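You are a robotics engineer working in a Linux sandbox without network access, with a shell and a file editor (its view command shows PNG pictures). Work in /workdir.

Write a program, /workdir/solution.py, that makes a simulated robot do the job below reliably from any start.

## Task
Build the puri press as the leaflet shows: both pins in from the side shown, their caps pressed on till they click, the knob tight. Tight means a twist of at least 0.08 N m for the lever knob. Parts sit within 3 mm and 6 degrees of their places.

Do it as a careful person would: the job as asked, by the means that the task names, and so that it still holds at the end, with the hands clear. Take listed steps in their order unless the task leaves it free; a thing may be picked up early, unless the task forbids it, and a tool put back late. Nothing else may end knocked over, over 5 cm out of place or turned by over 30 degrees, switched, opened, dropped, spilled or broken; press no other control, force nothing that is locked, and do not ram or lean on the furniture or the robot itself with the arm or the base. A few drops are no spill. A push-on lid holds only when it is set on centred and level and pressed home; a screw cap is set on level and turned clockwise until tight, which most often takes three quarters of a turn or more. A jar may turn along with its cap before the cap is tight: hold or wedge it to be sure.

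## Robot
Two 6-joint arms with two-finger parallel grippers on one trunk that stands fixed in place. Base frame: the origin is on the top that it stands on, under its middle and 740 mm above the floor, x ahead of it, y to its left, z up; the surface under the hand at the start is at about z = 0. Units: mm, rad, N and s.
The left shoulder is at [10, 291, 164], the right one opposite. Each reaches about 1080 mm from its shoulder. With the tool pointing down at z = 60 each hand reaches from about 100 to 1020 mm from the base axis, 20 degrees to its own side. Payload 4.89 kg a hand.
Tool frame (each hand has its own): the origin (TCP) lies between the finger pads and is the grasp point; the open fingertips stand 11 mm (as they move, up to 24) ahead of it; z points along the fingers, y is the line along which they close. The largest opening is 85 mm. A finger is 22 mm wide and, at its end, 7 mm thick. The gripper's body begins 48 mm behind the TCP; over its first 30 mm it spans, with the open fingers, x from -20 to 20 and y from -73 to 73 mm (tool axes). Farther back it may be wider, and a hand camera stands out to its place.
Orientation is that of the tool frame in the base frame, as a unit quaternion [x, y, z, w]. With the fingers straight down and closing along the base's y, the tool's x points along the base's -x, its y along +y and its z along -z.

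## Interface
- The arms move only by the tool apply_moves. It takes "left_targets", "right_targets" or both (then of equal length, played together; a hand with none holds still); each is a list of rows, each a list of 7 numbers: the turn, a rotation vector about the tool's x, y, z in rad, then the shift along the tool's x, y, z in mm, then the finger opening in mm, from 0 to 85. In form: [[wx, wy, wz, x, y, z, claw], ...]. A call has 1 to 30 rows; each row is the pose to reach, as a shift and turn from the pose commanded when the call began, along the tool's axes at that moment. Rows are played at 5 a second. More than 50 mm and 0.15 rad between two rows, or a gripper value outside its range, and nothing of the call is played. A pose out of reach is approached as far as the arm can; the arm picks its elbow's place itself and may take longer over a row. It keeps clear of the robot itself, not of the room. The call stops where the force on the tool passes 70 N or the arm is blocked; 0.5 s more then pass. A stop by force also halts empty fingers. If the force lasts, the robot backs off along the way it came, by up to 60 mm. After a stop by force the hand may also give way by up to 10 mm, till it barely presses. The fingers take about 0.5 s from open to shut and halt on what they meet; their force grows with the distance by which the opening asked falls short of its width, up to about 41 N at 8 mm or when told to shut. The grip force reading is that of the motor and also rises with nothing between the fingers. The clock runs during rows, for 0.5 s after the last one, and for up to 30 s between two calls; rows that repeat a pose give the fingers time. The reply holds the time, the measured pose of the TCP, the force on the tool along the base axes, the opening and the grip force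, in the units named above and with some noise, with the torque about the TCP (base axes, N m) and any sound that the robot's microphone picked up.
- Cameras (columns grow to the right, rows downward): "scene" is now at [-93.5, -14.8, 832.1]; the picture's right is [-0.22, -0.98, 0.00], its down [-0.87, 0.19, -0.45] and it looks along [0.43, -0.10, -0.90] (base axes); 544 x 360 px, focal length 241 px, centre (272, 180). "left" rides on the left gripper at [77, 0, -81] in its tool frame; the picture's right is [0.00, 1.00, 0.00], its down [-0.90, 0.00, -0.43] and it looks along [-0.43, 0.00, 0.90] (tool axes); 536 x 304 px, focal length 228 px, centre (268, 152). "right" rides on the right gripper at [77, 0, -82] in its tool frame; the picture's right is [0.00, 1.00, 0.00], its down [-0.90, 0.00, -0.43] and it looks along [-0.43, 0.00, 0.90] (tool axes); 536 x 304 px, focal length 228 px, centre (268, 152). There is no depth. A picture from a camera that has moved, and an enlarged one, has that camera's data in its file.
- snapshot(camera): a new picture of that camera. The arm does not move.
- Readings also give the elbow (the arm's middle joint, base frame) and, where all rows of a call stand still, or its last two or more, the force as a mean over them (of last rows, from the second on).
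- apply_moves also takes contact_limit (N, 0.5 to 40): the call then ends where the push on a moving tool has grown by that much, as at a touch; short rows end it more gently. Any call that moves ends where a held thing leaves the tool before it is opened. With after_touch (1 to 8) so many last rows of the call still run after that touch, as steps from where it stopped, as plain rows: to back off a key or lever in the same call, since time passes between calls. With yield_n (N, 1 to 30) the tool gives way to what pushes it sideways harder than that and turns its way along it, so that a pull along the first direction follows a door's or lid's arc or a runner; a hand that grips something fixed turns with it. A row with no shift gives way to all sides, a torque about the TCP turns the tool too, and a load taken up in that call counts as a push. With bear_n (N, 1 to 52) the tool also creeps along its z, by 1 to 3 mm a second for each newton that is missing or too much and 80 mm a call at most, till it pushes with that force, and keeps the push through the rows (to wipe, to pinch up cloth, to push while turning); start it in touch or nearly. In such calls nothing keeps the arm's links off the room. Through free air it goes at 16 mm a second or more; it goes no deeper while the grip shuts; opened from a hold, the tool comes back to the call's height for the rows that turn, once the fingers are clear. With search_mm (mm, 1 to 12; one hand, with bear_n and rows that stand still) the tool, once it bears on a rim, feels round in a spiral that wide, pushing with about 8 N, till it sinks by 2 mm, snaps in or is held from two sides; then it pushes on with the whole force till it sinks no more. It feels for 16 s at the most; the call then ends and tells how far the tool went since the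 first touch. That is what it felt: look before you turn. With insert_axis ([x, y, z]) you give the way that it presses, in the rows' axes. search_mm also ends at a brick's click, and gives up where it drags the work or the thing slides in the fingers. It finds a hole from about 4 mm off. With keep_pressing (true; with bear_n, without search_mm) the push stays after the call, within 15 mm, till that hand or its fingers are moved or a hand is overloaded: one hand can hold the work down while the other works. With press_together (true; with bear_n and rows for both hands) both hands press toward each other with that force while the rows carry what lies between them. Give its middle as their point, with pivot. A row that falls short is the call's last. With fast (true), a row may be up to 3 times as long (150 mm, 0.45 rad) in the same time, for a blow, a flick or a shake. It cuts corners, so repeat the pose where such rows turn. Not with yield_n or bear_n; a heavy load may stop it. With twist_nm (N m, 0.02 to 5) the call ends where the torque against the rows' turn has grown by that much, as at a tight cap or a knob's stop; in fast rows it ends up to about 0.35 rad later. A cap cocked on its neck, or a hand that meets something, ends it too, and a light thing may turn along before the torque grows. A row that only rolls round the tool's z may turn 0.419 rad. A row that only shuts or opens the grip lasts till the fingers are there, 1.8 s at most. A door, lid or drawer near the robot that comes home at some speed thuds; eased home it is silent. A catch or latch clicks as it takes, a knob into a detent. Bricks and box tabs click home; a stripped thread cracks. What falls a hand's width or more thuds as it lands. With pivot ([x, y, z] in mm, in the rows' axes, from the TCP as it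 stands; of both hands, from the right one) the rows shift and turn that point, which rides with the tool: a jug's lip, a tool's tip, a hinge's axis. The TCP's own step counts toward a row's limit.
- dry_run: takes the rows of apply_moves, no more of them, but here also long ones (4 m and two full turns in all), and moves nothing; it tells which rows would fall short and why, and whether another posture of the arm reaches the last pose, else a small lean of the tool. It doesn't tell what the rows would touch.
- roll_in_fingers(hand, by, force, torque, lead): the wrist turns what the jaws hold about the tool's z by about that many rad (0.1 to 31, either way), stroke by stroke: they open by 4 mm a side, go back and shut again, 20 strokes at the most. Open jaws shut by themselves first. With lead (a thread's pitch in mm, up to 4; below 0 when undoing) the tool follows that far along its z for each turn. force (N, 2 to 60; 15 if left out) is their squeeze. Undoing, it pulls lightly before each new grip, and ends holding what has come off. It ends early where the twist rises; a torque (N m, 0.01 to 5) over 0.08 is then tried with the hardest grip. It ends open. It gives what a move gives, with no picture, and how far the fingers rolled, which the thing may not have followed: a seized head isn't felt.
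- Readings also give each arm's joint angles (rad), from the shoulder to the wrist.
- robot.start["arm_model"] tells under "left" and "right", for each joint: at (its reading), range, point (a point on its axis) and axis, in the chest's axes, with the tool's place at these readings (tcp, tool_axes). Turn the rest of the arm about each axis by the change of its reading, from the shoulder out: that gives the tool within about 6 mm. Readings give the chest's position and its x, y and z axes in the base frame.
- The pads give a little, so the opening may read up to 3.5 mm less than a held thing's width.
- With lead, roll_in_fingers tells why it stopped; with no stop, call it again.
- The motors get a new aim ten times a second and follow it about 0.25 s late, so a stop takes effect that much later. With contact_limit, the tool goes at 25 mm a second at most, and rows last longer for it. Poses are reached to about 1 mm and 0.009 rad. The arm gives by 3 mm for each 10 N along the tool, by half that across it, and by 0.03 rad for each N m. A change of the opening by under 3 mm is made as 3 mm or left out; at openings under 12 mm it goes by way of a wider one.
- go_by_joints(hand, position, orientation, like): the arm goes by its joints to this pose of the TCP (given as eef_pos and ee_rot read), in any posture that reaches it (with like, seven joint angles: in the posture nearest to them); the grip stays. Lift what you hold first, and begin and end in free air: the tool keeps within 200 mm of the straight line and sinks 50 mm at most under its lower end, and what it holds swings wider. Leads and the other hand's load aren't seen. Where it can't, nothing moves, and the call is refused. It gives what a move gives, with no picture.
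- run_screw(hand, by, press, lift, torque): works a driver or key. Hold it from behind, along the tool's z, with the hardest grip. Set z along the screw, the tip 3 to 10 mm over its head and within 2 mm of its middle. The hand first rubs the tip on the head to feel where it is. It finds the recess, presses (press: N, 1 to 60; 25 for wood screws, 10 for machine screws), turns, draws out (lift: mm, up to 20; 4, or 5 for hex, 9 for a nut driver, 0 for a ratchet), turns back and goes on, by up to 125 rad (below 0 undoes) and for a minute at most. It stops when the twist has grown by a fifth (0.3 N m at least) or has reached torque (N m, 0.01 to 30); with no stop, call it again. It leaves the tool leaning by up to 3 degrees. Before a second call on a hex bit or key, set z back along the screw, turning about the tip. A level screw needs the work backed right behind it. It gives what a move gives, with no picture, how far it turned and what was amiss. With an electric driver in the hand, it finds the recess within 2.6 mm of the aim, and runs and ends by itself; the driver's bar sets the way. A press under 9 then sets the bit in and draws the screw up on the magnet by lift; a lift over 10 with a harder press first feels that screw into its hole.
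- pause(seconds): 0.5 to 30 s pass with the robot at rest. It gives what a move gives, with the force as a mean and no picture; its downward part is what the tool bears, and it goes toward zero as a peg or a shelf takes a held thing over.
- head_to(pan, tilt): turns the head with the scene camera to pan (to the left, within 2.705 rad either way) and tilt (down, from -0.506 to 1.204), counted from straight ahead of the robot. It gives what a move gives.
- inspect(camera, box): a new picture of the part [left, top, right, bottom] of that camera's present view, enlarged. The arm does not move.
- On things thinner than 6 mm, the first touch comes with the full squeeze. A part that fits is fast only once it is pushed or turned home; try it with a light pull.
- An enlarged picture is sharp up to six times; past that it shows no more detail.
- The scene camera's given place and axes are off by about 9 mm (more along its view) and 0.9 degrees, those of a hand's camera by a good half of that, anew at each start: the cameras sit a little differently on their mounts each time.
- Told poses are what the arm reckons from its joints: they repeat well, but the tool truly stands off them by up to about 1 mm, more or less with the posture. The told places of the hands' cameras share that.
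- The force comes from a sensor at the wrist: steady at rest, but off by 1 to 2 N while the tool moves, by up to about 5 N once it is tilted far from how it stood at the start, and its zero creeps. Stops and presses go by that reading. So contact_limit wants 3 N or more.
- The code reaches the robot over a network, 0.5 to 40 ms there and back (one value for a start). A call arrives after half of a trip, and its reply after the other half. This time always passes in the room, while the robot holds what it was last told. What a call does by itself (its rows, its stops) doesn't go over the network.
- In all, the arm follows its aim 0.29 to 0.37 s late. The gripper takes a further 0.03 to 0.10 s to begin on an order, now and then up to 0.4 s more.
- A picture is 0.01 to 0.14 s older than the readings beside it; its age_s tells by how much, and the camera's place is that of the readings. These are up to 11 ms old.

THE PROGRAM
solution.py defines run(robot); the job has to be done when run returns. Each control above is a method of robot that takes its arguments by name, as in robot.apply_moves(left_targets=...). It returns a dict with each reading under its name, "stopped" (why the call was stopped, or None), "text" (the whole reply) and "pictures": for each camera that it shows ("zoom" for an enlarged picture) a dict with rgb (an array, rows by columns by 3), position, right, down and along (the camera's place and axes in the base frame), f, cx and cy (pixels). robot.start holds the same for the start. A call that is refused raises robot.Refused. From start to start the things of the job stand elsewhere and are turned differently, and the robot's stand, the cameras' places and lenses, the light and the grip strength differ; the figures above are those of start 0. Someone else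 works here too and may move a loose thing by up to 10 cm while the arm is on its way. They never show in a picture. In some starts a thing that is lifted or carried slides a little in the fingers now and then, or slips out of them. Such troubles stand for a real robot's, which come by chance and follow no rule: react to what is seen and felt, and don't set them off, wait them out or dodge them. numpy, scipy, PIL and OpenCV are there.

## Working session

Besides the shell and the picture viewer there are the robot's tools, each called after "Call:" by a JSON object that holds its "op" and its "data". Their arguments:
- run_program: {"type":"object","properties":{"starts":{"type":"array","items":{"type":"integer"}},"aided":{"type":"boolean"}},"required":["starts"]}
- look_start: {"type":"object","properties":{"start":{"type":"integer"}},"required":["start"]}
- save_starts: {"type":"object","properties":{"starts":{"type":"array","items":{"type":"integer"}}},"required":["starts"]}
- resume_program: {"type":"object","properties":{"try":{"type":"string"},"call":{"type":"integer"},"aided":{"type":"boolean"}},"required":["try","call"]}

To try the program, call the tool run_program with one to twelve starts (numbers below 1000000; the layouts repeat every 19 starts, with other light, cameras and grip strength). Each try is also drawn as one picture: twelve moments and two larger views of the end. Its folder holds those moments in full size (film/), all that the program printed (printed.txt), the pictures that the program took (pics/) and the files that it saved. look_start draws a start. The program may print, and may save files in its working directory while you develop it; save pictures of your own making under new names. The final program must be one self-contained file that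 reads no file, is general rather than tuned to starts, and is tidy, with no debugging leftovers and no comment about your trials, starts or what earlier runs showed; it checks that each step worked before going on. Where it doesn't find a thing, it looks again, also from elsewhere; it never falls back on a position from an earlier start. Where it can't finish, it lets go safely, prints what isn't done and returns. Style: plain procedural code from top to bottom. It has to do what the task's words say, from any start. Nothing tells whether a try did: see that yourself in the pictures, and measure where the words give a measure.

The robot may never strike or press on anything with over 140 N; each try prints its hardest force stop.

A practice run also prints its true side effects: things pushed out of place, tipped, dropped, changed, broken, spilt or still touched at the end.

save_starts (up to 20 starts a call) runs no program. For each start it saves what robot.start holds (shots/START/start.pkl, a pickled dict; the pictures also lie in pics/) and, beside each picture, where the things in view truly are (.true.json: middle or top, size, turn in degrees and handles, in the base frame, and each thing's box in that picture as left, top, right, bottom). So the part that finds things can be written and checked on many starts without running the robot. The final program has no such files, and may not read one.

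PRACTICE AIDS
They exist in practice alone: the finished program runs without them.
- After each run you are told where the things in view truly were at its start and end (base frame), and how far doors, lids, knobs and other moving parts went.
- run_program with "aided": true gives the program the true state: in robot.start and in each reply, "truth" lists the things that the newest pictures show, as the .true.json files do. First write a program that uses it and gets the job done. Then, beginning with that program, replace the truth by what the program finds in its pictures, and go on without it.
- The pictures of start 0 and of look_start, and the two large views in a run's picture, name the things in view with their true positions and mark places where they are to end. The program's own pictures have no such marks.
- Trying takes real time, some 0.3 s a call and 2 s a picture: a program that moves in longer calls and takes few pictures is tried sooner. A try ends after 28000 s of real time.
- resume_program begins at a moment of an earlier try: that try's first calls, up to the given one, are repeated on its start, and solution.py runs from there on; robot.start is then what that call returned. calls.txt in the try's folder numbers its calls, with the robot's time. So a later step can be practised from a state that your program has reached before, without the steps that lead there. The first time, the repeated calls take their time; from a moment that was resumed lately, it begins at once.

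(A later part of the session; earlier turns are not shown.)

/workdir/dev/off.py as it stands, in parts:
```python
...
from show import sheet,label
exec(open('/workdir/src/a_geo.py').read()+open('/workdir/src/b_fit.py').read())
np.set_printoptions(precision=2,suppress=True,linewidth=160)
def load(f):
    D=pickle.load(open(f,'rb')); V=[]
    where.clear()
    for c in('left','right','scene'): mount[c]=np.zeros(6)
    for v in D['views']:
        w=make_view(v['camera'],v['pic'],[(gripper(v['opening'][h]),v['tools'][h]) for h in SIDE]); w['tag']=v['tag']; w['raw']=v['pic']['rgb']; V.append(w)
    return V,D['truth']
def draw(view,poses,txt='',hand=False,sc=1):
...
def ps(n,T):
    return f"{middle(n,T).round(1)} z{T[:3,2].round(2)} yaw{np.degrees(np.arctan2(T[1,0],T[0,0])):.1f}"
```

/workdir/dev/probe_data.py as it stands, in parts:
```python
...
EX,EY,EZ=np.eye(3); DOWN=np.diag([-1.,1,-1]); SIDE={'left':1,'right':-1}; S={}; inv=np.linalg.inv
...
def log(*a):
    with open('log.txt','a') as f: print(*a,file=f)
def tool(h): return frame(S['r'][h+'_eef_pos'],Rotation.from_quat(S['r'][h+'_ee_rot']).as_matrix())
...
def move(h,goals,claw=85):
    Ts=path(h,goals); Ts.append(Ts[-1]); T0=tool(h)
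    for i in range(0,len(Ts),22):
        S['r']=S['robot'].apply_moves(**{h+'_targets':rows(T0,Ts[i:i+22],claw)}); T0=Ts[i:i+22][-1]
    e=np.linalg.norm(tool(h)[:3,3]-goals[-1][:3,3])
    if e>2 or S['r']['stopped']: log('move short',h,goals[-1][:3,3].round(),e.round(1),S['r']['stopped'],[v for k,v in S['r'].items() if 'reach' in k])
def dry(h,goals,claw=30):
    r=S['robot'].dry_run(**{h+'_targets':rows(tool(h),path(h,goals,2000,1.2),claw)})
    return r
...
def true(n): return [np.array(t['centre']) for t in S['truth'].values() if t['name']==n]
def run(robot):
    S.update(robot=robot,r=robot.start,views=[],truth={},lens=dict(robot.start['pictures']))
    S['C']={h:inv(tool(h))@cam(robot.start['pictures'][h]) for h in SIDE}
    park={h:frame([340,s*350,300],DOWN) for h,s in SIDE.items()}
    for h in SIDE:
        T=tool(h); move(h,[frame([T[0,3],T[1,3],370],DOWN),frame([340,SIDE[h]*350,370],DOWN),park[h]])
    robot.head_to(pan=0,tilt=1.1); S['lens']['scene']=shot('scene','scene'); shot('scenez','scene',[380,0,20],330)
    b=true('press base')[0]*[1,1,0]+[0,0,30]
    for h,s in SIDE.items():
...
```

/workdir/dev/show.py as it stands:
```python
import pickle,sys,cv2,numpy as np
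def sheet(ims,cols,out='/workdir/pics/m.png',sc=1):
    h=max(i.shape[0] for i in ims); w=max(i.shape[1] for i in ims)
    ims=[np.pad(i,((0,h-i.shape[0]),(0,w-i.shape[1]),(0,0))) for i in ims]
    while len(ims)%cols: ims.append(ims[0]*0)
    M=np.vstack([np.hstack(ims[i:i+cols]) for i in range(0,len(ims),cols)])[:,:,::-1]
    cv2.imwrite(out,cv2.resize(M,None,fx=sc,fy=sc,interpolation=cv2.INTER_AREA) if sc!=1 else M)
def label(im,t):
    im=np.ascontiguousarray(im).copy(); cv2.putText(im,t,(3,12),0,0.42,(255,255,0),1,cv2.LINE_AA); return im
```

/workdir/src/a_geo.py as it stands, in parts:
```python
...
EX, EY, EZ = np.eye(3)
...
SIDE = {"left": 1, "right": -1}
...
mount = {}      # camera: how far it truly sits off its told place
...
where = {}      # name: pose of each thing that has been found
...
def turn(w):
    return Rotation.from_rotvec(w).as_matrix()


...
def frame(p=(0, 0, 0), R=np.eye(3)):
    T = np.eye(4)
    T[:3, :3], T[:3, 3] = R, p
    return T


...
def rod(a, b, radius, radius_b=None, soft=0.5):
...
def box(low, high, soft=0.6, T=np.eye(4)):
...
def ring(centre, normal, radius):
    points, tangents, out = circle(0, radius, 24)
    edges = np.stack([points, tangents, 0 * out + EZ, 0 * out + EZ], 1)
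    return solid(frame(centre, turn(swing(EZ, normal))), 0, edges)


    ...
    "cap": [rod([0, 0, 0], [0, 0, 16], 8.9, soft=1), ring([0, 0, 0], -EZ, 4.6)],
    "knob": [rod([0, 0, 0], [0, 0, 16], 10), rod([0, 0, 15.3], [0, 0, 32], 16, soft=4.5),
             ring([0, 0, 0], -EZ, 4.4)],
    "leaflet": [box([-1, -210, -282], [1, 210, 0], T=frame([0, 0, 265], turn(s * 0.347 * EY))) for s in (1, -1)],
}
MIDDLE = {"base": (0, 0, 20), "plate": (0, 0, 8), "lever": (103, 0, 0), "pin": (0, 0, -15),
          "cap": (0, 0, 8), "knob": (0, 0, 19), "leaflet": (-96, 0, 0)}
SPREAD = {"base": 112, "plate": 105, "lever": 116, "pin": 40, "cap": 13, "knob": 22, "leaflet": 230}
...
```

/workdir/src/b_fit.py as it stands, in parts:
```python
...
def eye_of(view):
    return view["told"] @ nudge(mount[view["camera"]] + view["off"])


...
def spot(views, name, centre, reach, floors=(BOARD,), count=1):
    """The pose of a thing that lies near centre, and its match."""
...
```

```bash
cd /workdir/dev; python -c "
from off import *
import json
ims=[]
for f in sorted(glob.glob('/workdir/runs/011_*/data.pkl'))[:4]:
    V,truth=load(f)
    for v in V:
        if v['tag'] in('scene',): ims.append(label(v['raw'],f[-22:]))
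    print([t for t in truth if 'leaflet' in t['name']])
sheet(ims,2,sc=1.3)
"; cat /workdir/runs/011_start40/printed.txt | head; cat /workdir/runs/011_start*/log.txt | cut -c1-200 | head -70
```

```text
[{'name': 'puri press leaflet', 'centre': [600.0, -44.0, 133.0], 'size': [420.0, 193.0, 265.0], 'yaw': -93.0, 'tilt': 0, 'foot_top_z': [0.0, 265.0]}]
[{'name': 'puri press leaflet', 'centre': [608.0, -5.0, 133.0], 'size': [420.0, 193.0, 265.0], 'yaw': -91.0, 'tilt': 0, 'foot_top_z': [0.0, 265.0]}]
[{'name': 'puri press leaflet', 'centre': [513.0, -59.0, 133.0], 'size': [420.0, 193.0, 265.0], 'yaw': -90.0, 'tilt': 0, 'foot_top_z': [0.0, 265.0]}]
[{'name': 'puri press leaflet', 'centre': [510.0, 134.0, 133.0], 'size': [420.0, 193.0, 265.0], 'yaw': -90.0, 'tilt': 0, 'foot_top_z': [0.0, 265.0]}]
right hand would fall short: row 3, 4 (row 3: the arm would meet the robot's body; short by 62.0 mm and 0.0 rad; no clear posture reaches the last pose from here; it does with the tool turned by [-0.5
right (149, -288, 28) cam out 0 ['--', '--', '--', 'ok', 'ok', 'ok']
right (149, -288, 28) cam out 0.15 ['--', '--', '--', 'ok', 'ok', 'ok']
right (149, -288, 28) cam out 0.3 ['--', '--', '--', 'ok', 'ok', 'ok']
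right (149, -288, 28) cam out 0.45 ['--', '--', '--', 'ok', 'ok', 'ok']
right hand would fall short: row 3, 4 (row 3: the arm would meet the robot's body; short by 62.0 mm and 0.0 rad; no clear posture reaches the last pose from here; it does with the tool turned by [-0.5
right (149, -288, 28) cam in 0 ['--', '--', '--', 'ok', 'ok', 'ok']
right (149, -288, 28) cam in 0.15 ['--', '--', '--', 'ok', 'ok', 'ok']
right (149, -288, 28) cam in 0.3 ['--', '--', '--', 'ok', 'ok', 'ok']
right (149, -288, 28) cam in 0.45 ['--', '--', '--', 'ok', 'ok', 'ok']
right hand would fall short: row 3, 4 (row 3: the arm would meet the robot's body; short by 94.0 mm and 0.0 rad; no clear posture reaches the last pose from here)
right (149, -338, 28) cam out 0 ['--', '--', '--', '--', '--', '--']
right (149, -338, 28) cam out 0.15 ['--', '--', '--', '--', '--', '--']
right (149, -338, 28) cam out 0.3 ['--', '--', '--', '--', '--', '--']
right (149, -338, 28) cam out 0.45 ['--', '--', '--', '--', '--', '--']
right hand would fall short: row 3, 4 (row 3: the arm would meet the robot's body; short by 94.0 mm and 0.0 rad; no clear posture reaches the last pose from here)
right (149, -338, 28) cam in 0 ['--', '--', '--', '--', '--', '--']
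right (149, -338, 28) cam in 0.15 ['--', '--', '--', '--', '--', '--']
right (149, -338, 28) cam in 0.3 ['--', '--', '--', '--', '--', '--']
right (149, -338, 28) cam in 0.45 ['--', '--', '--', '--', '--', '--']
right hand would fall short: row 3, 4 (row 3: the arm would meet the robot's body; short by 12.0 mm and 0.0 rad; no clear posture reaches the last pose from here; it does with the tool turned by [0.0,
right (149, -238, 28) cam out 0 ['--', '--', 'ok', 'ok', 'ok', 'ok']
right (149, -238, 28) cam out 0.15 ['--', '--', 'ok', 'ok', 'ok', 'ok']
right (149, -238, 28) cam out 0.3 ['--', 'ok', 'ok', 'ok', 'ok', 'ok']
right (149, -238, 28) cam out 0.45 ['--', 'ok', 'ok', 'ok', 'ok', 'ok']
right hand would fall short: row 3, 4 (row 3: the arm would meet the robot's body; short by 12.0 mm and 0.0 rad; no clear posture reaches the last pose from here; it does with the tool turned by [0.0,
right (149, -238, 28) cam in 0 ['--', '--', 'ok', 'ok', 'ok', 'ok']
right (149, -238, 28) cam in 0.15 ['--', '--', 'ok', 'ok', 'ok', 'ok']
right (149, -238, 28) cam in 0.3 ['--', 'ok', 'ok', 'ok', 'ok', 'ok']
right (149, -238, 28) cam in 0.45 ['--', 'ok', 'ok', 'ok', 'ok', 'ok']
left hand would fall short: row 3, 4 (row 3: the arm would meet the robot's body; short by 94.0 mm and 0.0 rad; no clear posture reaches the last pose from here)
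left (137, 323, 26) cam out 0 ['--', '--', '--', '--', '--', '--']
left (137, 323, 26) cam out 0.15 ['--', '--', '--', '--', '--', '--']
left (137, 323, 26) cam out 0.3 ['--', '--', '--', '--', '--', '--']
left (137, 323, 26) cam out 0.45 ['--', '--', '--', '--', '--', '--']
left hand would fall short: row 3, 4 (row 3: the arm would meet the robot's body; short by 94.0 mm and 0.0 rad; no clear posture reaches the last pose from here)
left (137, 323, 26) cam in 0 ['--', '--', '--', '--', '--', '--']
left (137, 323, 26) cam in 0.15 ['--', '--', '--', '--', '--', '--']
left (137, 323, 26) cam in 0.3 ['--', '--', '--', '--', '--', '--']
left (137, 323, 26) cam in 0.45 ['--', '--', '--', '--', '--', '--']
left hand would fall short: row 3, 4 (row 3: the arm would meet the robot's body; short by 60.0 mm and 0.0 rad; no clear posture reaches the last pose from here; it does with the tool turned by [0.367
left (137, 273, 26) cam out 0 ['--', '--', '--', 'ok', 'ok', 'ok']
left (137, 273, 26) cam out 0.15 ['--', '--', '--', 'ok', 'ok', 'ok']
left (137, 273, 26) cam out 0.3 ['--', '--', '--', 'ok', 'ok', 'ok']
left (137, 273, 26) cam out 0.45 ['--', '--', '--', 'ok', 'ok', 'ok']
left hand would fall short: row 3, 4 (row 3: the arm would meet the robot's body; short by 60.0 mm and 0.0 rad; no clear posture reaches the last pose from here; it does with the tool turned by [0.192
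left (137, 273, 26) cam in 0 ['--', '--', '--', 'ok', 'ok', 'ok']
left (137, 273, 26) cam in 0.15 ['--', '--', '--', 'ok', 'ok', 'ok']
left (137, 273, 26) cam in 0.3 ['--', '--', '--', 'ok', 'ok', 'ok']
left (137, 273, 26) cam in 0.45 ['--', '--', '--', 'ok', 'ok', 'ok']
left hand would fall short: row 4 (row 4: the arm would meet the robot's body; short by 22.0 mm and 0.0 rad; no clear posture reaches the last pose from here; it does with the tool turned by [0.0, 0.2
left (137, 223, 26) cam out 0 ['--', '--', 'ok', 'ok', 'ok', 'ok']
left (137, 223, 26) cam out 0.15 ['--', 'ok', 'ok', 'ok', 'ok', 'ok']
left (137, 223, 26) cam out 0.3 ['--', 'ok', 'ok', 'ok', 'ok', 'ok']
left (137, 223, 26) cam out 0.45 ['--', 'ok', 'ok', 'ok', 'ok', 'ok']
left hand would fall short: row 4 (row 4: the arm would meet the robot's body; short by 22.0 mm and 0.0 rad; no clear posture reaches the last pose from here; it does with the tool turned by [0.0, -0.
left (137, 223, 26) cam in 0 ['--', '--', 'ok', 'ok', 'ok', 'ok']
left (137, 223, 26) cam in 0.15 ['--', 'ok', 'ok', 'ok', 'ok', 'ok']
left (137, 223, 26) cam in 0.3 ['--', 'ok', 'ok', 'ok', 'ok', 'ok']
left (137, 223, 26) cam in 0.45 ['--', 'ok', 'ok', 'ok', 'ok', 'ok']
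```

View /workdir/pics/m.png

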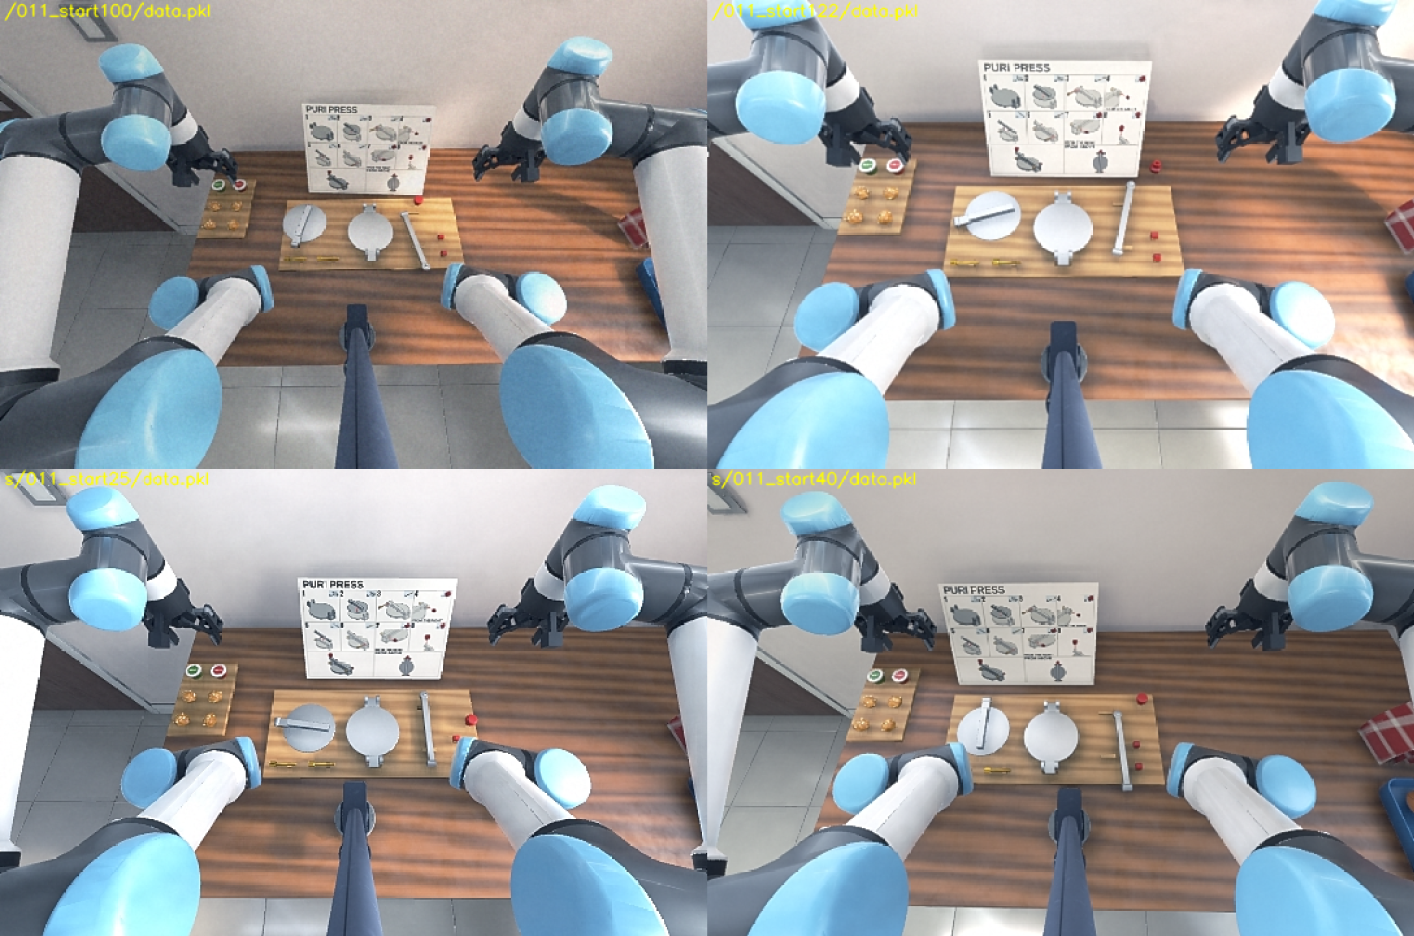

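```bash
cd /workdir/dev; cat > lf.py <<'E'
from off import *
cal=pickle.load(open('cal.pkl','rb'))
def back(v,uv,z):
    C=eye_of(v); d=C[:3,:3]@np.r_[(np.array(uv)-v['centre'])/v['f'],1]; return C[:3,3]+d*(z-C[2,3])/d[2]
pts={'100':[(303,104),(433,106),(308,192),(423,195)],'122':[(978-707,61),(1152-707,61),(990-707,176),(1139-707,176)],'25':[(298,578-468),(457,579-468),(306,678-468),(443,679-468)],'40':[(939-707,583-468),(1098-707,583-468),(956-707,684-468),(1094-707,685-468)]}
for k,P in pts.items():
    f=f'/workdir/runs/011_start{k}/data.pkl'; V,truth=load(f); mount.update(cal[f][0]); v=[v for v in V if v['tag']=='scene'][0]
    P=np.array(P)/1.3
    print(k,[back(v,P[i],z).round() for i,z in enumerate((265,265,0,0))],[(t['centre'],t['yaw']) for t in truth if 'leaflet' in t['name']])
E
python lf.py
```

```text
100 [array([663., 160., 265.]), array([ 646., -245.,  265.]), array([518., 176.,   0.]), array([ 498., -254.,    0.])] [([600.0, -44.0, 133.0], -93.0)]
122 [array([661., 203., 265.]), array([ 658., -215.,  265.]), array([516., 210.,  -0.]), array([ 514., -220.,   -0.])] [([608.0, -5.0, 133.0], -91.0)]
25 [array([568., 151., 265.]), array([ 564., -266.,  265.]), array([423., 157.,   0.]), array([ 419., -278.,    0.])] [([513.0, -59.0, 133.0], -90.0)]
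40 [array([568., 342., 265.]), array([564., -75., 265.]), array([418., 357.,   0.]), array([414., -79.,   0.])] [([510.0, 134.0, 133.0], -90.0)]
```

```bash
cd /workdir; python - <<'E'
import re
p='src/a_geo.py'; s=open(p).read()
s=s.replace('''[box([-1, -210, -282], [1, 210, 0], T=frame([0, 0, 265], turn(s * 0.347 * EY))) for s in (1, -1)],''','''[box([0, -210, 0], [3, 210, 303], T=frame(R=turn(0.506 * EY)))],''')
s=s.replace('"leaflet": (-96, 0, 0)}','"leaflet": (0, 0, 0)}')
s=s.replace('''"knob": [rod([0, 0, 0], [0, 0, 16], 10), rod([0, 0, 15.3], [0, 0, 32], 16, soft=4.5),
             ring([0, 0, 0], -EZ, 4.4)],''','''"knob": [rod([0, 0, 0], [0, 0, 16], 10), rod([0, 0, 15.3], [0, 0, 32], 16, soft=4.5),
             ring([0, 0, 0], -EZ, 4.4)],''')
open(p,'w').write(s)
E
cd dev; cat > t4.py <<'E'
from off import *
cal=pickle.load(open('cal.pkl','rb')); ims=[]
for f in sorted(cal):
    V,truth=load(f); mount.update(cal[f][0]); where['base']=cal[f][1]; b=where['base'][:3,3]
    v=[v for v in V if v['tag']=='scene'][0]; t=time.time()
    T,sh=spot([v],'leaflet',b+[190,0,0],(100,200),count=2); print('  leaflet',ps('leaflet',T),round(sh,2),[(t['centre'],t['yaw']) for t in truth if 'leaflet' in t['name']],time.time()-t); where['leaflet']=T
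    ims+=[draw(v,where)]
sheet(ims,3)
E
python t4.py
```

```text
  leaflet [505.9 -38.6   0.4] z[0. 0. 1.] yaw-2.6 0.83 [([600.0, -44.0, 133.0], -93.0)] 0.2886240482330322
  leaflet [511.3  -3.    0.4] z[ 0. -0.  1.] yaw-0.9 0.92 [([608.0, -5.0, 133.0], -91.0)] 0.20319104194641113
  leaflet [417.7 -56.7   0.3] z[-0.  0.  1.] yaw-0.4 0.91 [([513.0, -59.0, 133.0], -90.0)] 0.27963900566101074
  leaflet [413.9 133.6   0.7] z[ 0. -0.  1.] yaw0.3 0.85 [([510.0, 134.0, 133.0], -90.0)] 0.20141816139221191
  leaflet [ 507.1 -173.1    0.9] z[0. 0. 1.] yaw3.0 0.86 [([603.0, -168.0, 133.0], -87.0)] 0.20241951942443848
  leaflet [461.3 -17.6   0.5] z[0. 0. 1.] yaw3.1 0.87 [([557.0, -13.0, 133.0], -87.0)] 0.19876623153686523
```

View /workdir/pics/m.png

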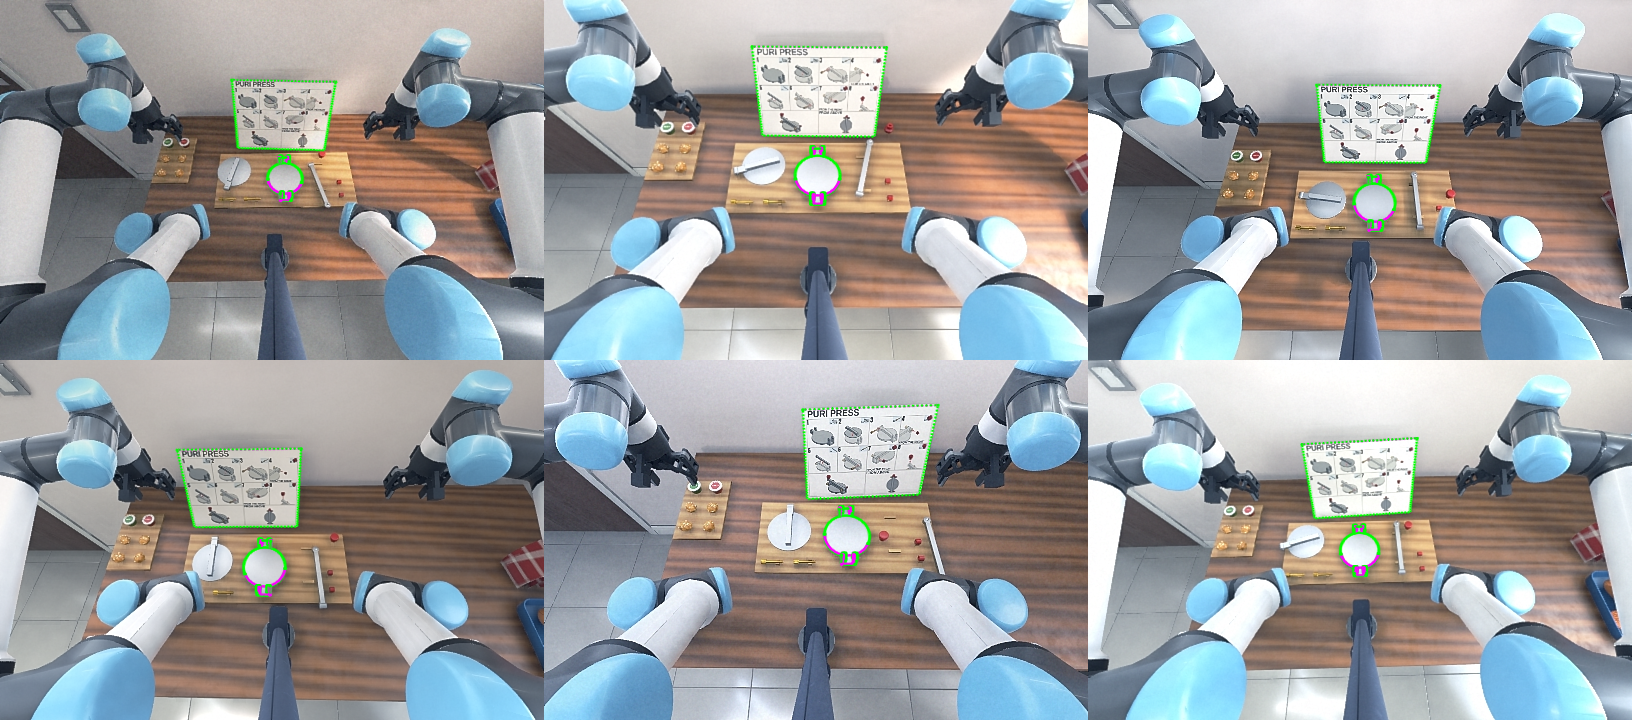

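```bash
cd /workdir/dev; cat > t5.py <<'E'
from off import *
cal=pickle.load(open('cal.pkl','rb')); ims=[]
N={'hinge pin':'far pin','pin cap':'far cap','lever knob':'knob'}
for f in sorted(cal):
    V,truth=load(f); mount.update(cal[f][0]); where['base']=cal[f][1]; b=where['base'][:3,3]
    for n,name in N.items():
        v=[v for v in V if v['tag']=='close '+n][0]; s=SIDE[v['camera']]
        P=np.array(min([t['centre'] for t in truth if t['name']==n],key=lambda p:-p[0]+s*p[1])); t=time.time()
        vs=[v]+[w for w in V if w['tag']=='survey']
        T,sh=spot(vs,name,P,(12,12),floors=(0,12)); print(f[-12:-9],name,P,ps(name,T),round(sh,2),round(time.time()-t,1))
        im=draw(v,{name:T}); ims+=[v['raw'][40:264,140:396],im[40:264,140:396]]
sheet(ims,6)
print([t for t in truth if 'lever' in t['name']])
E
python t5.py; python -c "
import pickle;s=pickle.load(open('/workdir/shots/0/start.pkl','rb'));print(s['arm_model']['left'])"
```

```text
100 far pin [237.  89.  26.] [237.6  91.5  27.2] z[-0.    1.    0.01] yaw90.1 0.67 1.2
100 far cap [ 309. -283.   28.] [ 309.9 -283.7   27.8] z[ 0.01 -1.   -0.03] yaw90.9 0.76 0.8
100 knob [ 450. -224.   28.] [ 450.9 -225.5   29.2] z[-0.02  0.02  1.  ] yaw-5.2 0.85 1.3
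122 far pin [237. 139.  26.] [236.6 143.7  25.5] z[-0.  1.  0.] yaw90.1 0.74 1.1
122 far cap [ 309. -233.   28.] [ 308.8 -232.    25.9] z[ 0.01 -1.   -0.03] yaw90.8 0.78 0.9
122 knob [ 537. -268.   16.] [ 536.8 -267.8   13.3] z[ 0.03  0.   -1.  ] yaw-174.8 0.78 1.8
t25 far pin [137.  89.  26.] [136.2  94.4  25.4] z[-0.    1.    0.01] yaw89.9 0.71 1.1
t25 far cap [ 209. -283.   28.] [ 208.8 -281.6   25. ] z[-0.    1.    0.06] yaw90.1 0.85 0.9
t25 knob [ 262. -330.   28.] [ 261.6 -329.3   28.8] z[0.   0.01 1.  ] yaw5.2 0.91 1.5
t40 far pin [137. 189.  26.] [136.1 193.2  26.7] z[-0.    1.    0.01] yaw90.1 0.65 1.1
t40 far cap [ 209. -183.   28.] [ 209.1 -182.8   26.2] z[ 0. -1. -0.] yaw90.3 0.82 0.7
t40 knob [ 347. -211.   28.] [ 346.9 -211.1   29.7] z[0.04 0.   1.  ] yaw177.3 0.85 1.5
t60 far pin [237.  39.  26.] [236.1  41.7  27.2] z[-0.    1.    0.01] yaw90.3 0.69 1.3
t60 far cap [ 309. -333.   28.] [ 308.8 -333.7   27.9] z[ 0. -1. -0.] yaw90.1 0.81 1.0
t60 knob [ 327. -220.   28.] [ 326.5 -220.9   30.2] z[0.01 0.02 1.  ] yaw-0.0 0.9 1.1
t80 far pin [187. 139.  26.] [186.8 141.6  26.9] z[-0.01  1.    0.01] yaw90.4 0.69 1.4
t80 far cap [ 259. -233.   28.] [ 259.7 -233.8   27.2] z[ 0.01 -1.   -0.02] yaw90.8 0.82 0.9
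t80 knob [ 386. -202.   28.] [ 386.5 -203.2   29.2] z[-0.01  0.03  1.  ] yaw-180.0 0.88 1.4
[{'name': 'press lever', 'centre': [293.0, -155.0, 33.0], 'size': [24.0, 227.0, 30.0], 'yaw': -90.0, 'tilt': 0, 'foot_top_z': [18.0, 48.0]}, {'name': 'lever knob', 'centre': [386.0, -202.0, 28.0], 'size': [32.0, 32.0, 32.0], 'yaw': 78.0, 'tilt': 0, 'foot_top_z': [12.0, 44.0]}]
{'at': [0.3728, 0.21921, 0.0, 1.30202, 1.5214, 1.57027, 0.37245], 'range': [[-2.96706, 2.96706], [-1.65806, 1.95477], [0.0, 0.0], [0.03491, 2.86234], [-1.15192, 4.76475], [-2.96706, 2.96706], [-3.05433, 3.05433]], 'point': [[60.0, 420.0, 0.0], [9.7, 291.5, 0.0], [9.7, 291.5, 0.0], [143.5, 379.8, 414.9], [508.1, 237.2, 434.3], [461.9, 119.0, 434.3], [555.0, 82.5, 334.3]], 'axis': [[0.0, 0.0, -1.0], [0.3642, 0.9313, 0.0], [0.0, 0.0, 0.0], [0.3642, 0.9313, 0.0], [-0.3642, -0.9313, 0.0], [0.9313, -0.3642, 0.0003], [0.0, 0.0006, 1.0]], 'slides': [False, False, False, False, False, False, False], 'tcp': [555.0, 82.4, 192.3], 'tool_axes': [[-1.0, 0.0004, 0.0], [0.0004, 1.0, -0.0006], [0.0, -0.0006, -1.0]]}
```

View /workdir/pics/m.png

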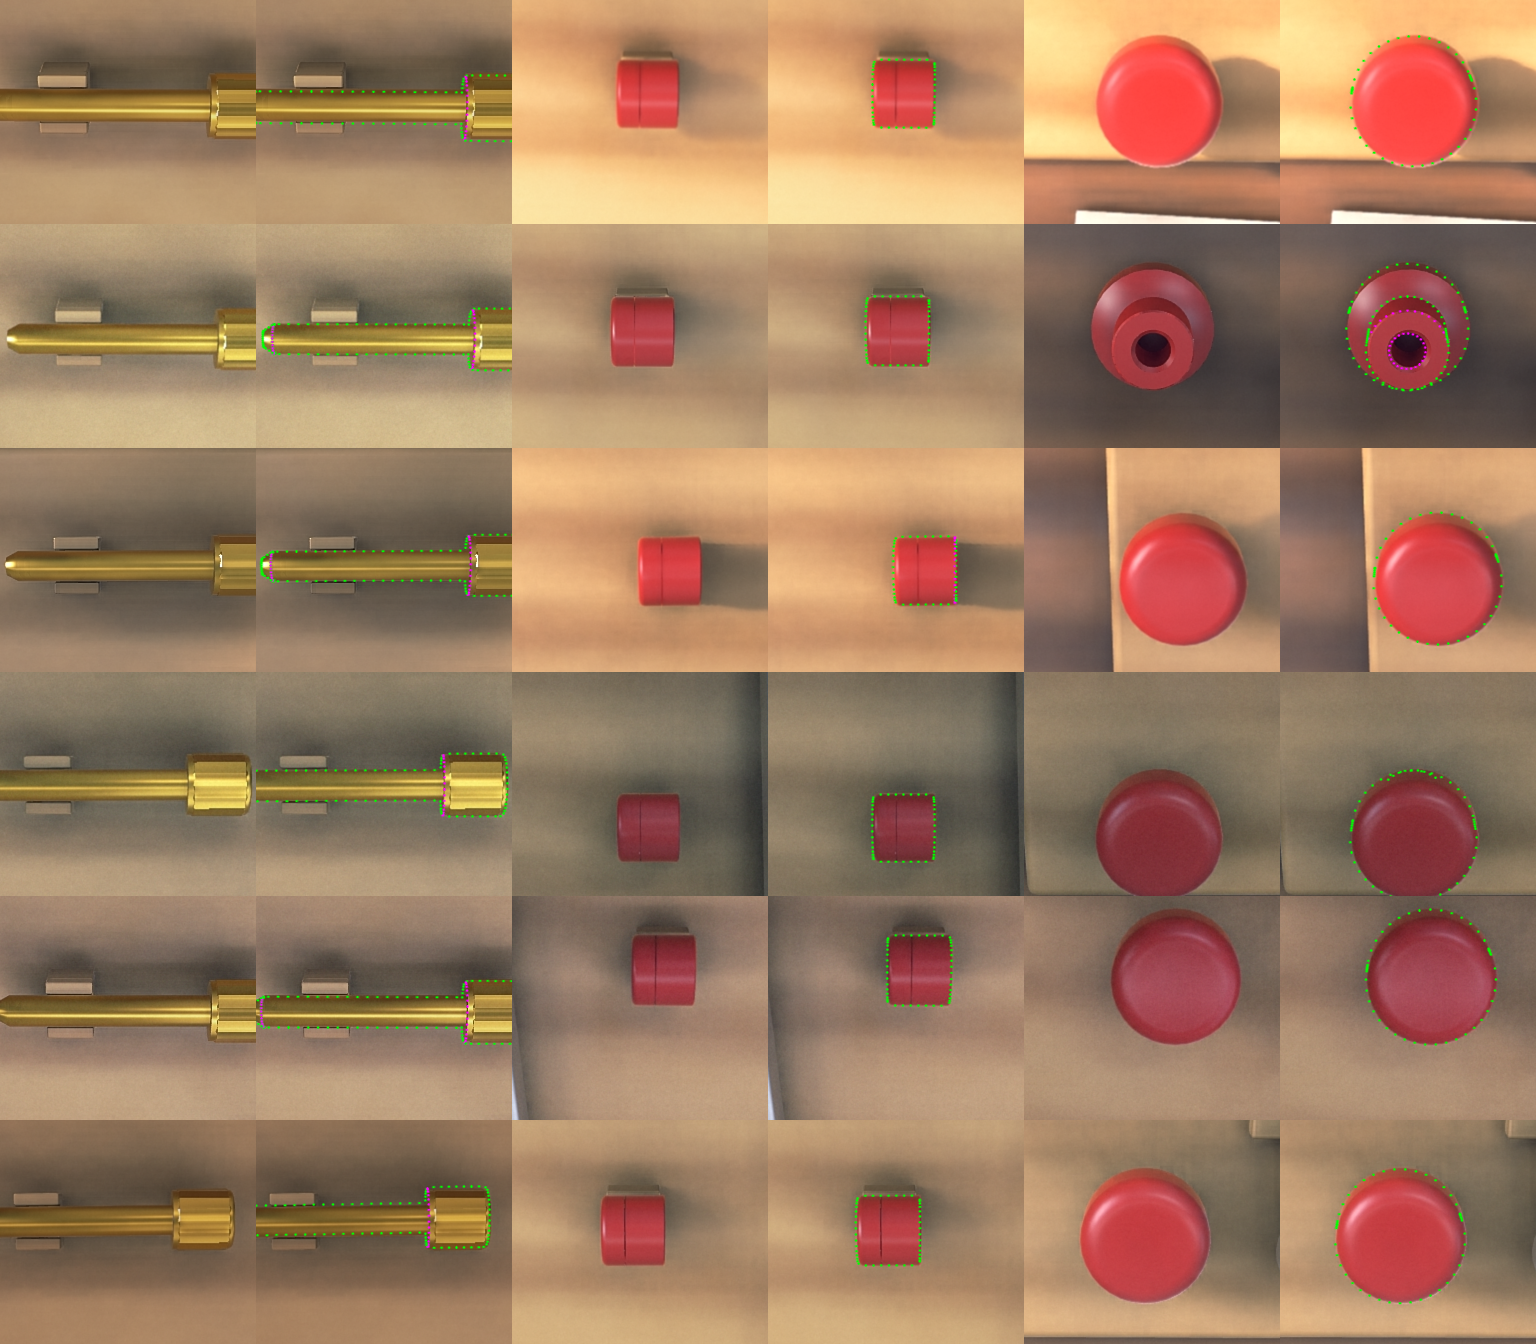

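```bash
cd /workdir; python - <<'E'
s=open('dev/probe_data.py').read()
s=s[:s.index('def run(robot):')]+'''
def ok(h,goals):
    r=dry(h,goals); k=[x for x in r if 'short' in x]
    return 'ok' if not k else '--'
def run(robot):
    S.update(robot=robot,r=robot.start,views=[],truth={},lens=dict(robot.start['pictures']))
    park={h:frame([340,s*350,300],DOWN) for h,s in SIDE.items()}
    for h in SIDE:
        T=tool(h); move(h,[frame([T[0,3],T[1,3],370],DOWN),frame([340,SIDE[h]*350,370],DOWN),park[h]])
    TL=(-.45,-.6,-.75,-.9,-1.05,-1.2)
    for h,P in (('right',(149,-338,26)),('right',(149,-330,26)),('left',(137,323,26)),('left',(137,296,26))):
        s=SIDE[h]
        for side in (1,-1):
            for lean in (-.3,0,.3):
                row=[]
                for tilt in TL:
                    R=turn(lean*EY)@turn(-s*tilt*EX)@turn(-s*side*np.pi/2*EZ)@DOWN; G=frame(np.array(P)-19*R[:,2],R)
                    row.append(ok(h,[frame([300,s*200,200],R),frame(G[:3,3]-50*R[:,2]+[0,0,10],R),G]))
                log(h,P,'cam out' if side>0 else 'cam in',lean,*row)
        for yaw in (0,3.14):
            row=[]
            for lean in (.3,.45,.6,.75,.9,1.05,1.2):
                R=turn(lean*EY)@turn(yaw*EZ)@DOWN; G=frame(np.array(P)-19*R[:,2],R)
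                row.append(ok(h,[frame([300,s*200,200],R),frame(G[:3,3]-50*R[:,2]+[0,0,10],R),G]))
            log(h,P,'endwise',yaw,*row)
    for h,o,P in (('right','left',(137,323,26)),('left','right',(149,-338,26))):
        s=SIDE[o]
        for pk in ((340,350,300),(450,300,370),(480,520,330),(300,700,330)):
            move(o,[frame([340,s*350,370],DOWN),frame([pk[0],s*pk[1],pk[2]],DOWN)])
            for side in (1,-1):
                row=[]
                for tilt in (0,-.15,-.3,-.45,-.6,-.75,-.9,-1.05):
                    R=turn(-s*tilt*EX)@turn(-s*side*np.pi/2*EZ)@DOWN; G=frame(np.array(P)-19*R[:,2],R)
                    row.append(ok(h,[frame([300,0,200],R),frame(G[:3,3]-50*R[:,2]+[0,0,10],R),G]))
                log(h,'other at',pk,side,*row)
        move(o,[frame([340,s*350,370],DOWN),park[o]])
    log(list(dry('left',[park['left']]).keys()))
    log(list(robot.snapshot(camera='left').keys()))
    log(S['r']['text'])
'''
open('solution.py','w').write(s)
E
```

```text
(no output)
```

Call:
{"op": "run_program", "data": {"starts": [40], "aided": true}}

```text
start 40: the program ran to its end; ended at 44 s after 342 calls; force stops 0; side effects: none; picture: runs/012_start40/film.png
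truly, at the start (base frame, mm): press plate middle [269.0, 245.0, 25.0], turned -90.0 degrees; press lever middle [200.0, -143.0, 25.0], turned -87.0 degrees; hinge pin middle [137.0, 189.0, 26.0], turned -85.0 degrees; lever knob middle [347.0, -211.0, 28.0], turned -108.0 degrees; pin cap middle [149.0, -183.0, 28.0], turned 0.0 degrees; pin cap middle [209.0, -183.0, 28.0], turned 0.0 degrees; red chutney pot middle [428.0, 521.0, 26.0], turned -90.0 degrees; green chutney pot middle [428.0, 599.0, 26.0], turned -90.0 degrees; puri press leaflet middle [510.0, 134.0, 133.0], turned -90.0 degrees; platter middle [350.0, 560.0, 6.0], turned -90.0 degrees
truly, at the end (base frame, mm): press plate middle [269.0, 245.0, 25.0], turned -90.0 degrees; press lever middle [200.0, -143.0, 25.0], turned -87.0 degrees; hinge pin middle [137.0, 189.0, 26.0], turned -85.0 degrees; lever knob middle [347.0, -211.0, 28.0], turned -108.0 degrees; pin cap middle [149.0, -183.0, 28.0], turned 0.0 degrees; pin cap middle [209.0, -183.0, 28.0], turned 0.0 degrees; egg pakoda middle [344.0, 521.0, 25.0], turned -60.0 degrees; egg pakoda middle [268.0, 521.0, 25.0], turned 160.0 degrees; red chutney pot middle [428.0, 521.0, 26.0], turned -90.0 degrees; puri press leaflet middle [510.0, 134.0, 133.0], turned -90.0 degrees; platter middle [350.0, 560.0, 6.0], turned -90.0 degrees; egg pakoda middle [344.0, 599.0, 25.0], turned -130.0 degrees; green chutney pot middle [428.0, 599.0, 26.0], turned -90.0 degrees; egg pakoda middle [268.0, 599.0, 25.0], turned 90.0 degrees; press base middle [232.0, 50.0, 45.0], turned -90.0 degrees; small bamboo board middle [240.0, 50.0, 13.0], turned -90.0 degrees
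```

```bash
cd /workdir; cat runs/012_start40/log.txt | cut -c1-900
```

```text
right (149, -338, 26) cam out -0.3 -- -- -- -- ok ok
right (149, -338, 26) cam out 0 -- -- -- -- -- --
right (149, -338, 26) cam out 0.3 -- -- -- -- -- --
right (149, -338, 26) cam in -0.3 -- -- -- -- -- --
right (149, -338, 26) cam in 0 -- -- -- -- -- --
right (149, -338, 26) cam in 0.3 -- -- -- -- -- --
right (149, -338, 26) endwise 0 -- -- -- -- ok ok ok
right (149, -338, 26) endwise 3.14 -- -- -- -- -- -- --
right (149, -330, 26) cam out -0.3 -- -- ok ok ok ok
right (149, -330, 26) cam out 0 -- -- -- -- ok ok
right (149, -330, 26) cam out 0.3 -- -- -- ok ok ok
right (149, -330, 26) cam in -0.3 -- -- ok ok -- --
right (149, -330, 26) cam in 0 -- -- -- -- ok ok
right (149, -330, 26) cam in 0.3 -- -- -- ok ok ok
right (149, -330, 26) endwise 0 -- -- -- -- ok ok ok
right (149, -330, 26) endwise 3.14 -- -- -- -- -- -- --
left (137, 323, 26) cam out -0.3 -- ok ok ok ok ok
left (137, 323, 26) cam out 0 -- ok ok ok ok ok
left (137, 323, 26) cam out 0.3 -- ok ok ok ok ok
left (137, 323, 26) cam in -0.3 -- ok ok ok -- --
left (137, 323, 26) cam in 0 -- ok ok ok ok ok
left (137, 323, 26) cam in 0.3 -- ok ok ok ok ok
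left (137, 323, 26) endwise 0 -- -- -- -- -- -- ok
left (137, 323, 26) endwise 3.14 -- -- -- -- -- -- --
left (137, 296, 26) cam out -0.3 -- ok ok ok ok ok
left (137, 296, 26) cam out 0 ok ok ok ok ok ok
left (137, 296, 26) cam out 0.3 ok ok ok ok ok ok
left (137, 296, 26) cam in -0.3 -- ok ok -- -- --
left (137, 296, 26) cam in 0 ok ok ok ok ok ok
left (137, 296, 26) cam in 0.3 ok ok ok ok ok ok
left (137, 296, 26) endwise 0 -- -- -- -- ok ok ok
left (137, 296, 26) endwise 3.14 -- -- -- -- -- -- --
right other at (340, 350, 300) 1 -- -- -- -- -- -- -- --
right other at (340, 350, 300) -1 -- -- -- -- -- -- -- --
right other at (450, 300, 370) 1 -- -- -- -- -- -- -- --
right other at (450, 300, 370) -1 -- -- -- -- -- -- -- --
right other at (480, 520, 330) 1 -- -- -- -- -- -- -- --
right other at (480, 520, 330) -1 -- -- -- -- -- -- -- --
right other at (300, 700, 330) 1 -- -- -- -- -- -- ok ok
right other at (300, 700, 330) -1 -- -- -- -- -- ok ok ok
left other at (340, 350, 300) 1 -- -- -- -- -- -- -- --
left other at (340, 350, 300) -1 -- -- -- -- -- -- -- --
left other at (450, 300, 370) 1 -- -- -- -- -- -- -- --
left other at (450, 300, 370) -1 -- -- -- -- -- -- -- --
left other at (480, 520, 330) 1 -- -- -- -- -- -- -- --
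left other at (480, 520, 330) -1 -- -- -- -- -- -- -- --
left other at (300, 700, 330) 1 -- -- -- -- -- -- -- --
left other at (300, 700, 330) -1 -- -- -- -- -- -- -- --
['stopped', 'text', 'every row is in reach', 'truth', 'pictures']
['stopped', 'text', 'taken', 'truth', 'pictures']
clock: 44.1
left_eef_pos: [339.5, 350.1, 298.6]
left_ee_rot: [-0.001, 1.0, 0.002, 0.0]
left_contact_force: [-0.3, -0.4, 0.7]
left_torque: [0.07, -0.05, 0.0]
left_opening: 85.1
left_grasp_force: 0.1
left_joint angles: [-0.236, -0.588, 0.0, 2.101, 1.513, 1.574, -0.234]
left_elbow: [-168.0, 357.9, 516.9]
right_eef_pos: [339.6, -350.6, 299.2]
right_ee_rot: [0.001, 1.0, 0.0, 0.001]
right_contact_force: [-0.1, -0.8, 0.1]
right_torque: [0.1, -0.01, 0.01]
right_opening: 85.1
right_grasp_force: 0.0
right_joint angles: [-0.241, -0.59, 0.0, 2.1, 1.51, 1.569, -0.239]
right_elbow: [-167.9, -357.2, 516.9]
right joints allow a turn about the tool's z of: [3.142, -2.793]
chest position: [0.2, -0.1, 163.9]
chest axes: [[1.0, 0.0, 0.0], [0.0, 1.0, 0.0], [0.0, 0.0, 1.0]]
head pan, tilt: [0.248, 1.19]
```

```bash
cd /workdir; cat dev/probe_knob.py | head -50; cat runs/010_start31/calls.txt | cut -c1-170 | tail -32
```

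```text
def run(robot):
    S['r']=robot.start; S['robot']=robot; b=np.array([332,50,12.])
    for h,s in (('left',1),('right',-1)):
        T=tool(h); go(h,[T[0,3],T[1,3],380],DOWN,85); go(h,[380,s*380,330],DOWN,85)
    h='left'; pl=np.array([355,245,12.])
    go(h,tcp(pl+[15,0,120],DOWN,0),DOWN,40); go(h,tcp(pl+[15,0,9],DOWN,0),DOWN,40,step=15,contact_limit=6,tag='at plate'); grip(h,0)
    go(h,tcp(pl+[15,0,100],DOWN,0),DOWN,0,step=15,tag='lift'); P=b+[15,0,20]
    go(h,tcp(P+[0,0,80],DOWN,0),DOWN,0,step=20); go(h,tcp(P+[0,0,39],DOWN,0),DOWN,0,step=10,tag='over')
    go(h,tcp(P+[0,0,5],DOWN,0),DOWN,0,step=3,contact_limit=5,tag='down'); grip(h,32); go(h,tcp(P+[0,0,120],DOWN,0),DOWN,32)
    go('left',[300,220,170],L,85)
    h='right'; lv=np.array([239,-105,28.])
    go(h,tcp(lv+[105,0,110],DOWN,0),DOWN,36); go(h,tcp(lv+[105,0,0],DOWN,5),DOWN,36,step=15,contact_limit=6,tag='at lever'); grip(h,0)
    go(h,tcp(lv+[105,0,80],DOWN,5),DOWN,0,step=12,tag='lifted'); P=b+[12,0,54]
    go(h,tcp(P+[0,0,40],DOWN,5),DOWN,0,step=20); go(h,tcp(P+[0,0,26],DOWN,5),DOWN,0,step=10,tag='over'); zoom('left',b+[-93,0,60],4); zoom('right',b+[-93,0,60],3)
    go(h,tcp(P+[0,0,-3],DOWN,5),DOWN,0,step=2,contact_limit=4,tag='down'); grip(h,30); go(h,tcp(P+[0,0,80],DOWN,5),DOWN,30); zoom('left',b+[-93,0,60],4)
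    go(h,[330,-230,150],DOWN,85)
    h='left'; R=rx(-.1)@L; G=np.array([237,189+19+13,26.])
    go(h,tcp(G+[0,0,90],R,6),R,32); go(h,tcp(G,R,6),R,32,step=10,contact_limit=6,tag='at pin'); grip(h,0)
    go(h,tcp(G+[0,0,80],R,6),R,0,step=12,tag='lifted')
    H=b+[-93,21.4+13,54]
    go(h,tcp(H+[0,62,40],R,6),R,0);go(h,tcp(H+[0,62,0],R,6),R,0,step=10,tag='pre'); zoom('left',H,2)
    go(h,tcp(H+[0,0,0],R,6),R,0,step=3,contact_limit=5,tag='ins')
    grip(h,30); go(h,tcp(H+[0,10,60],R,6),R,30); go(h,[400,220,170],L,85)
    h='right'; K=np.array([407,-232,12+24.])
    go(h,tcp(K+[0,0,90],DOWN,6),DOWN,55); zoom(h,K,2); go(h,tcp(K,DOWN,6),DOWN,55,step=10,contact_limit=6,tag='at knob'); grip(h,0)
    go(h,tcp(K+[0,0,110],DOWN,6),DOWN,0,step=15,tag='lifted'); P=b+[112.4,0,74+24]
    go(h,tcp(P+[0,0,20],DOWN,6),DOWN,0,step=20);go(h,tcp(P+[0,0,6],DOWN,6),DOWN,0,step=10,tag='over'); zoom('left',P-[0,0,24],4); zoom(h,P-[0,0,24],3)
    go(h,tcp(P+[0,0,-12],DOWN,6),DOWN,0,step=1,contact_limit=3,tag='down'); zoom('left',P-[0,0,24],4)
    for i in range(5):
        S['r']=robot.roll_in_fingers(hand=h,by=12,force=15,torque=0.15,lead=1.25); rep(h,'roll'); log(S['r']['text'][-400:]); zoom('left',P-[0,0,24],4)
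        if 'twist' in S['r']['text']: break
    T=tool(h); go(h,T[:3,3]+[0,0,60],T[:3,:3],50,tag='up'); zoom('left',P-[0,0,24],4)
41 81.3 s apply_moves
42 83.6 s apply_moves
43 85.0 s apply_moves
44 85.0 s snapshot
45 85.0 s inspect
46 89.5 s apply_moves
47 91.1 s apply_moves
48 93.5 s apply_moves
49 97.3 s apply_moves
50 98.6 s apply_moves
51 98.6 s snapshot
52 98.6 s inspect
53 98.6 s snapshot
54 98.6 s inspect
55 102.0 s apply_moves
56 102.0 s snapshot
57 102.0 s inspect
58 153.6 s roll_in_fingers
59 153.6 s snapshot
60 153.6 s inspect
61 196.5 s roll_in_fingers
62 196.5 s snapshot
63 196.6 s inspect
64 245.4 s roll_in_fingers
65 245.4 s snapshot
66 245.4 s inspect
67 268.9 s roll_in_fingers
68 268.9 s snapshot
69 268.9 s inspect
70 270.1 s apply_moves
71 270.1 s snapshot
72 270.1 s inspect
```

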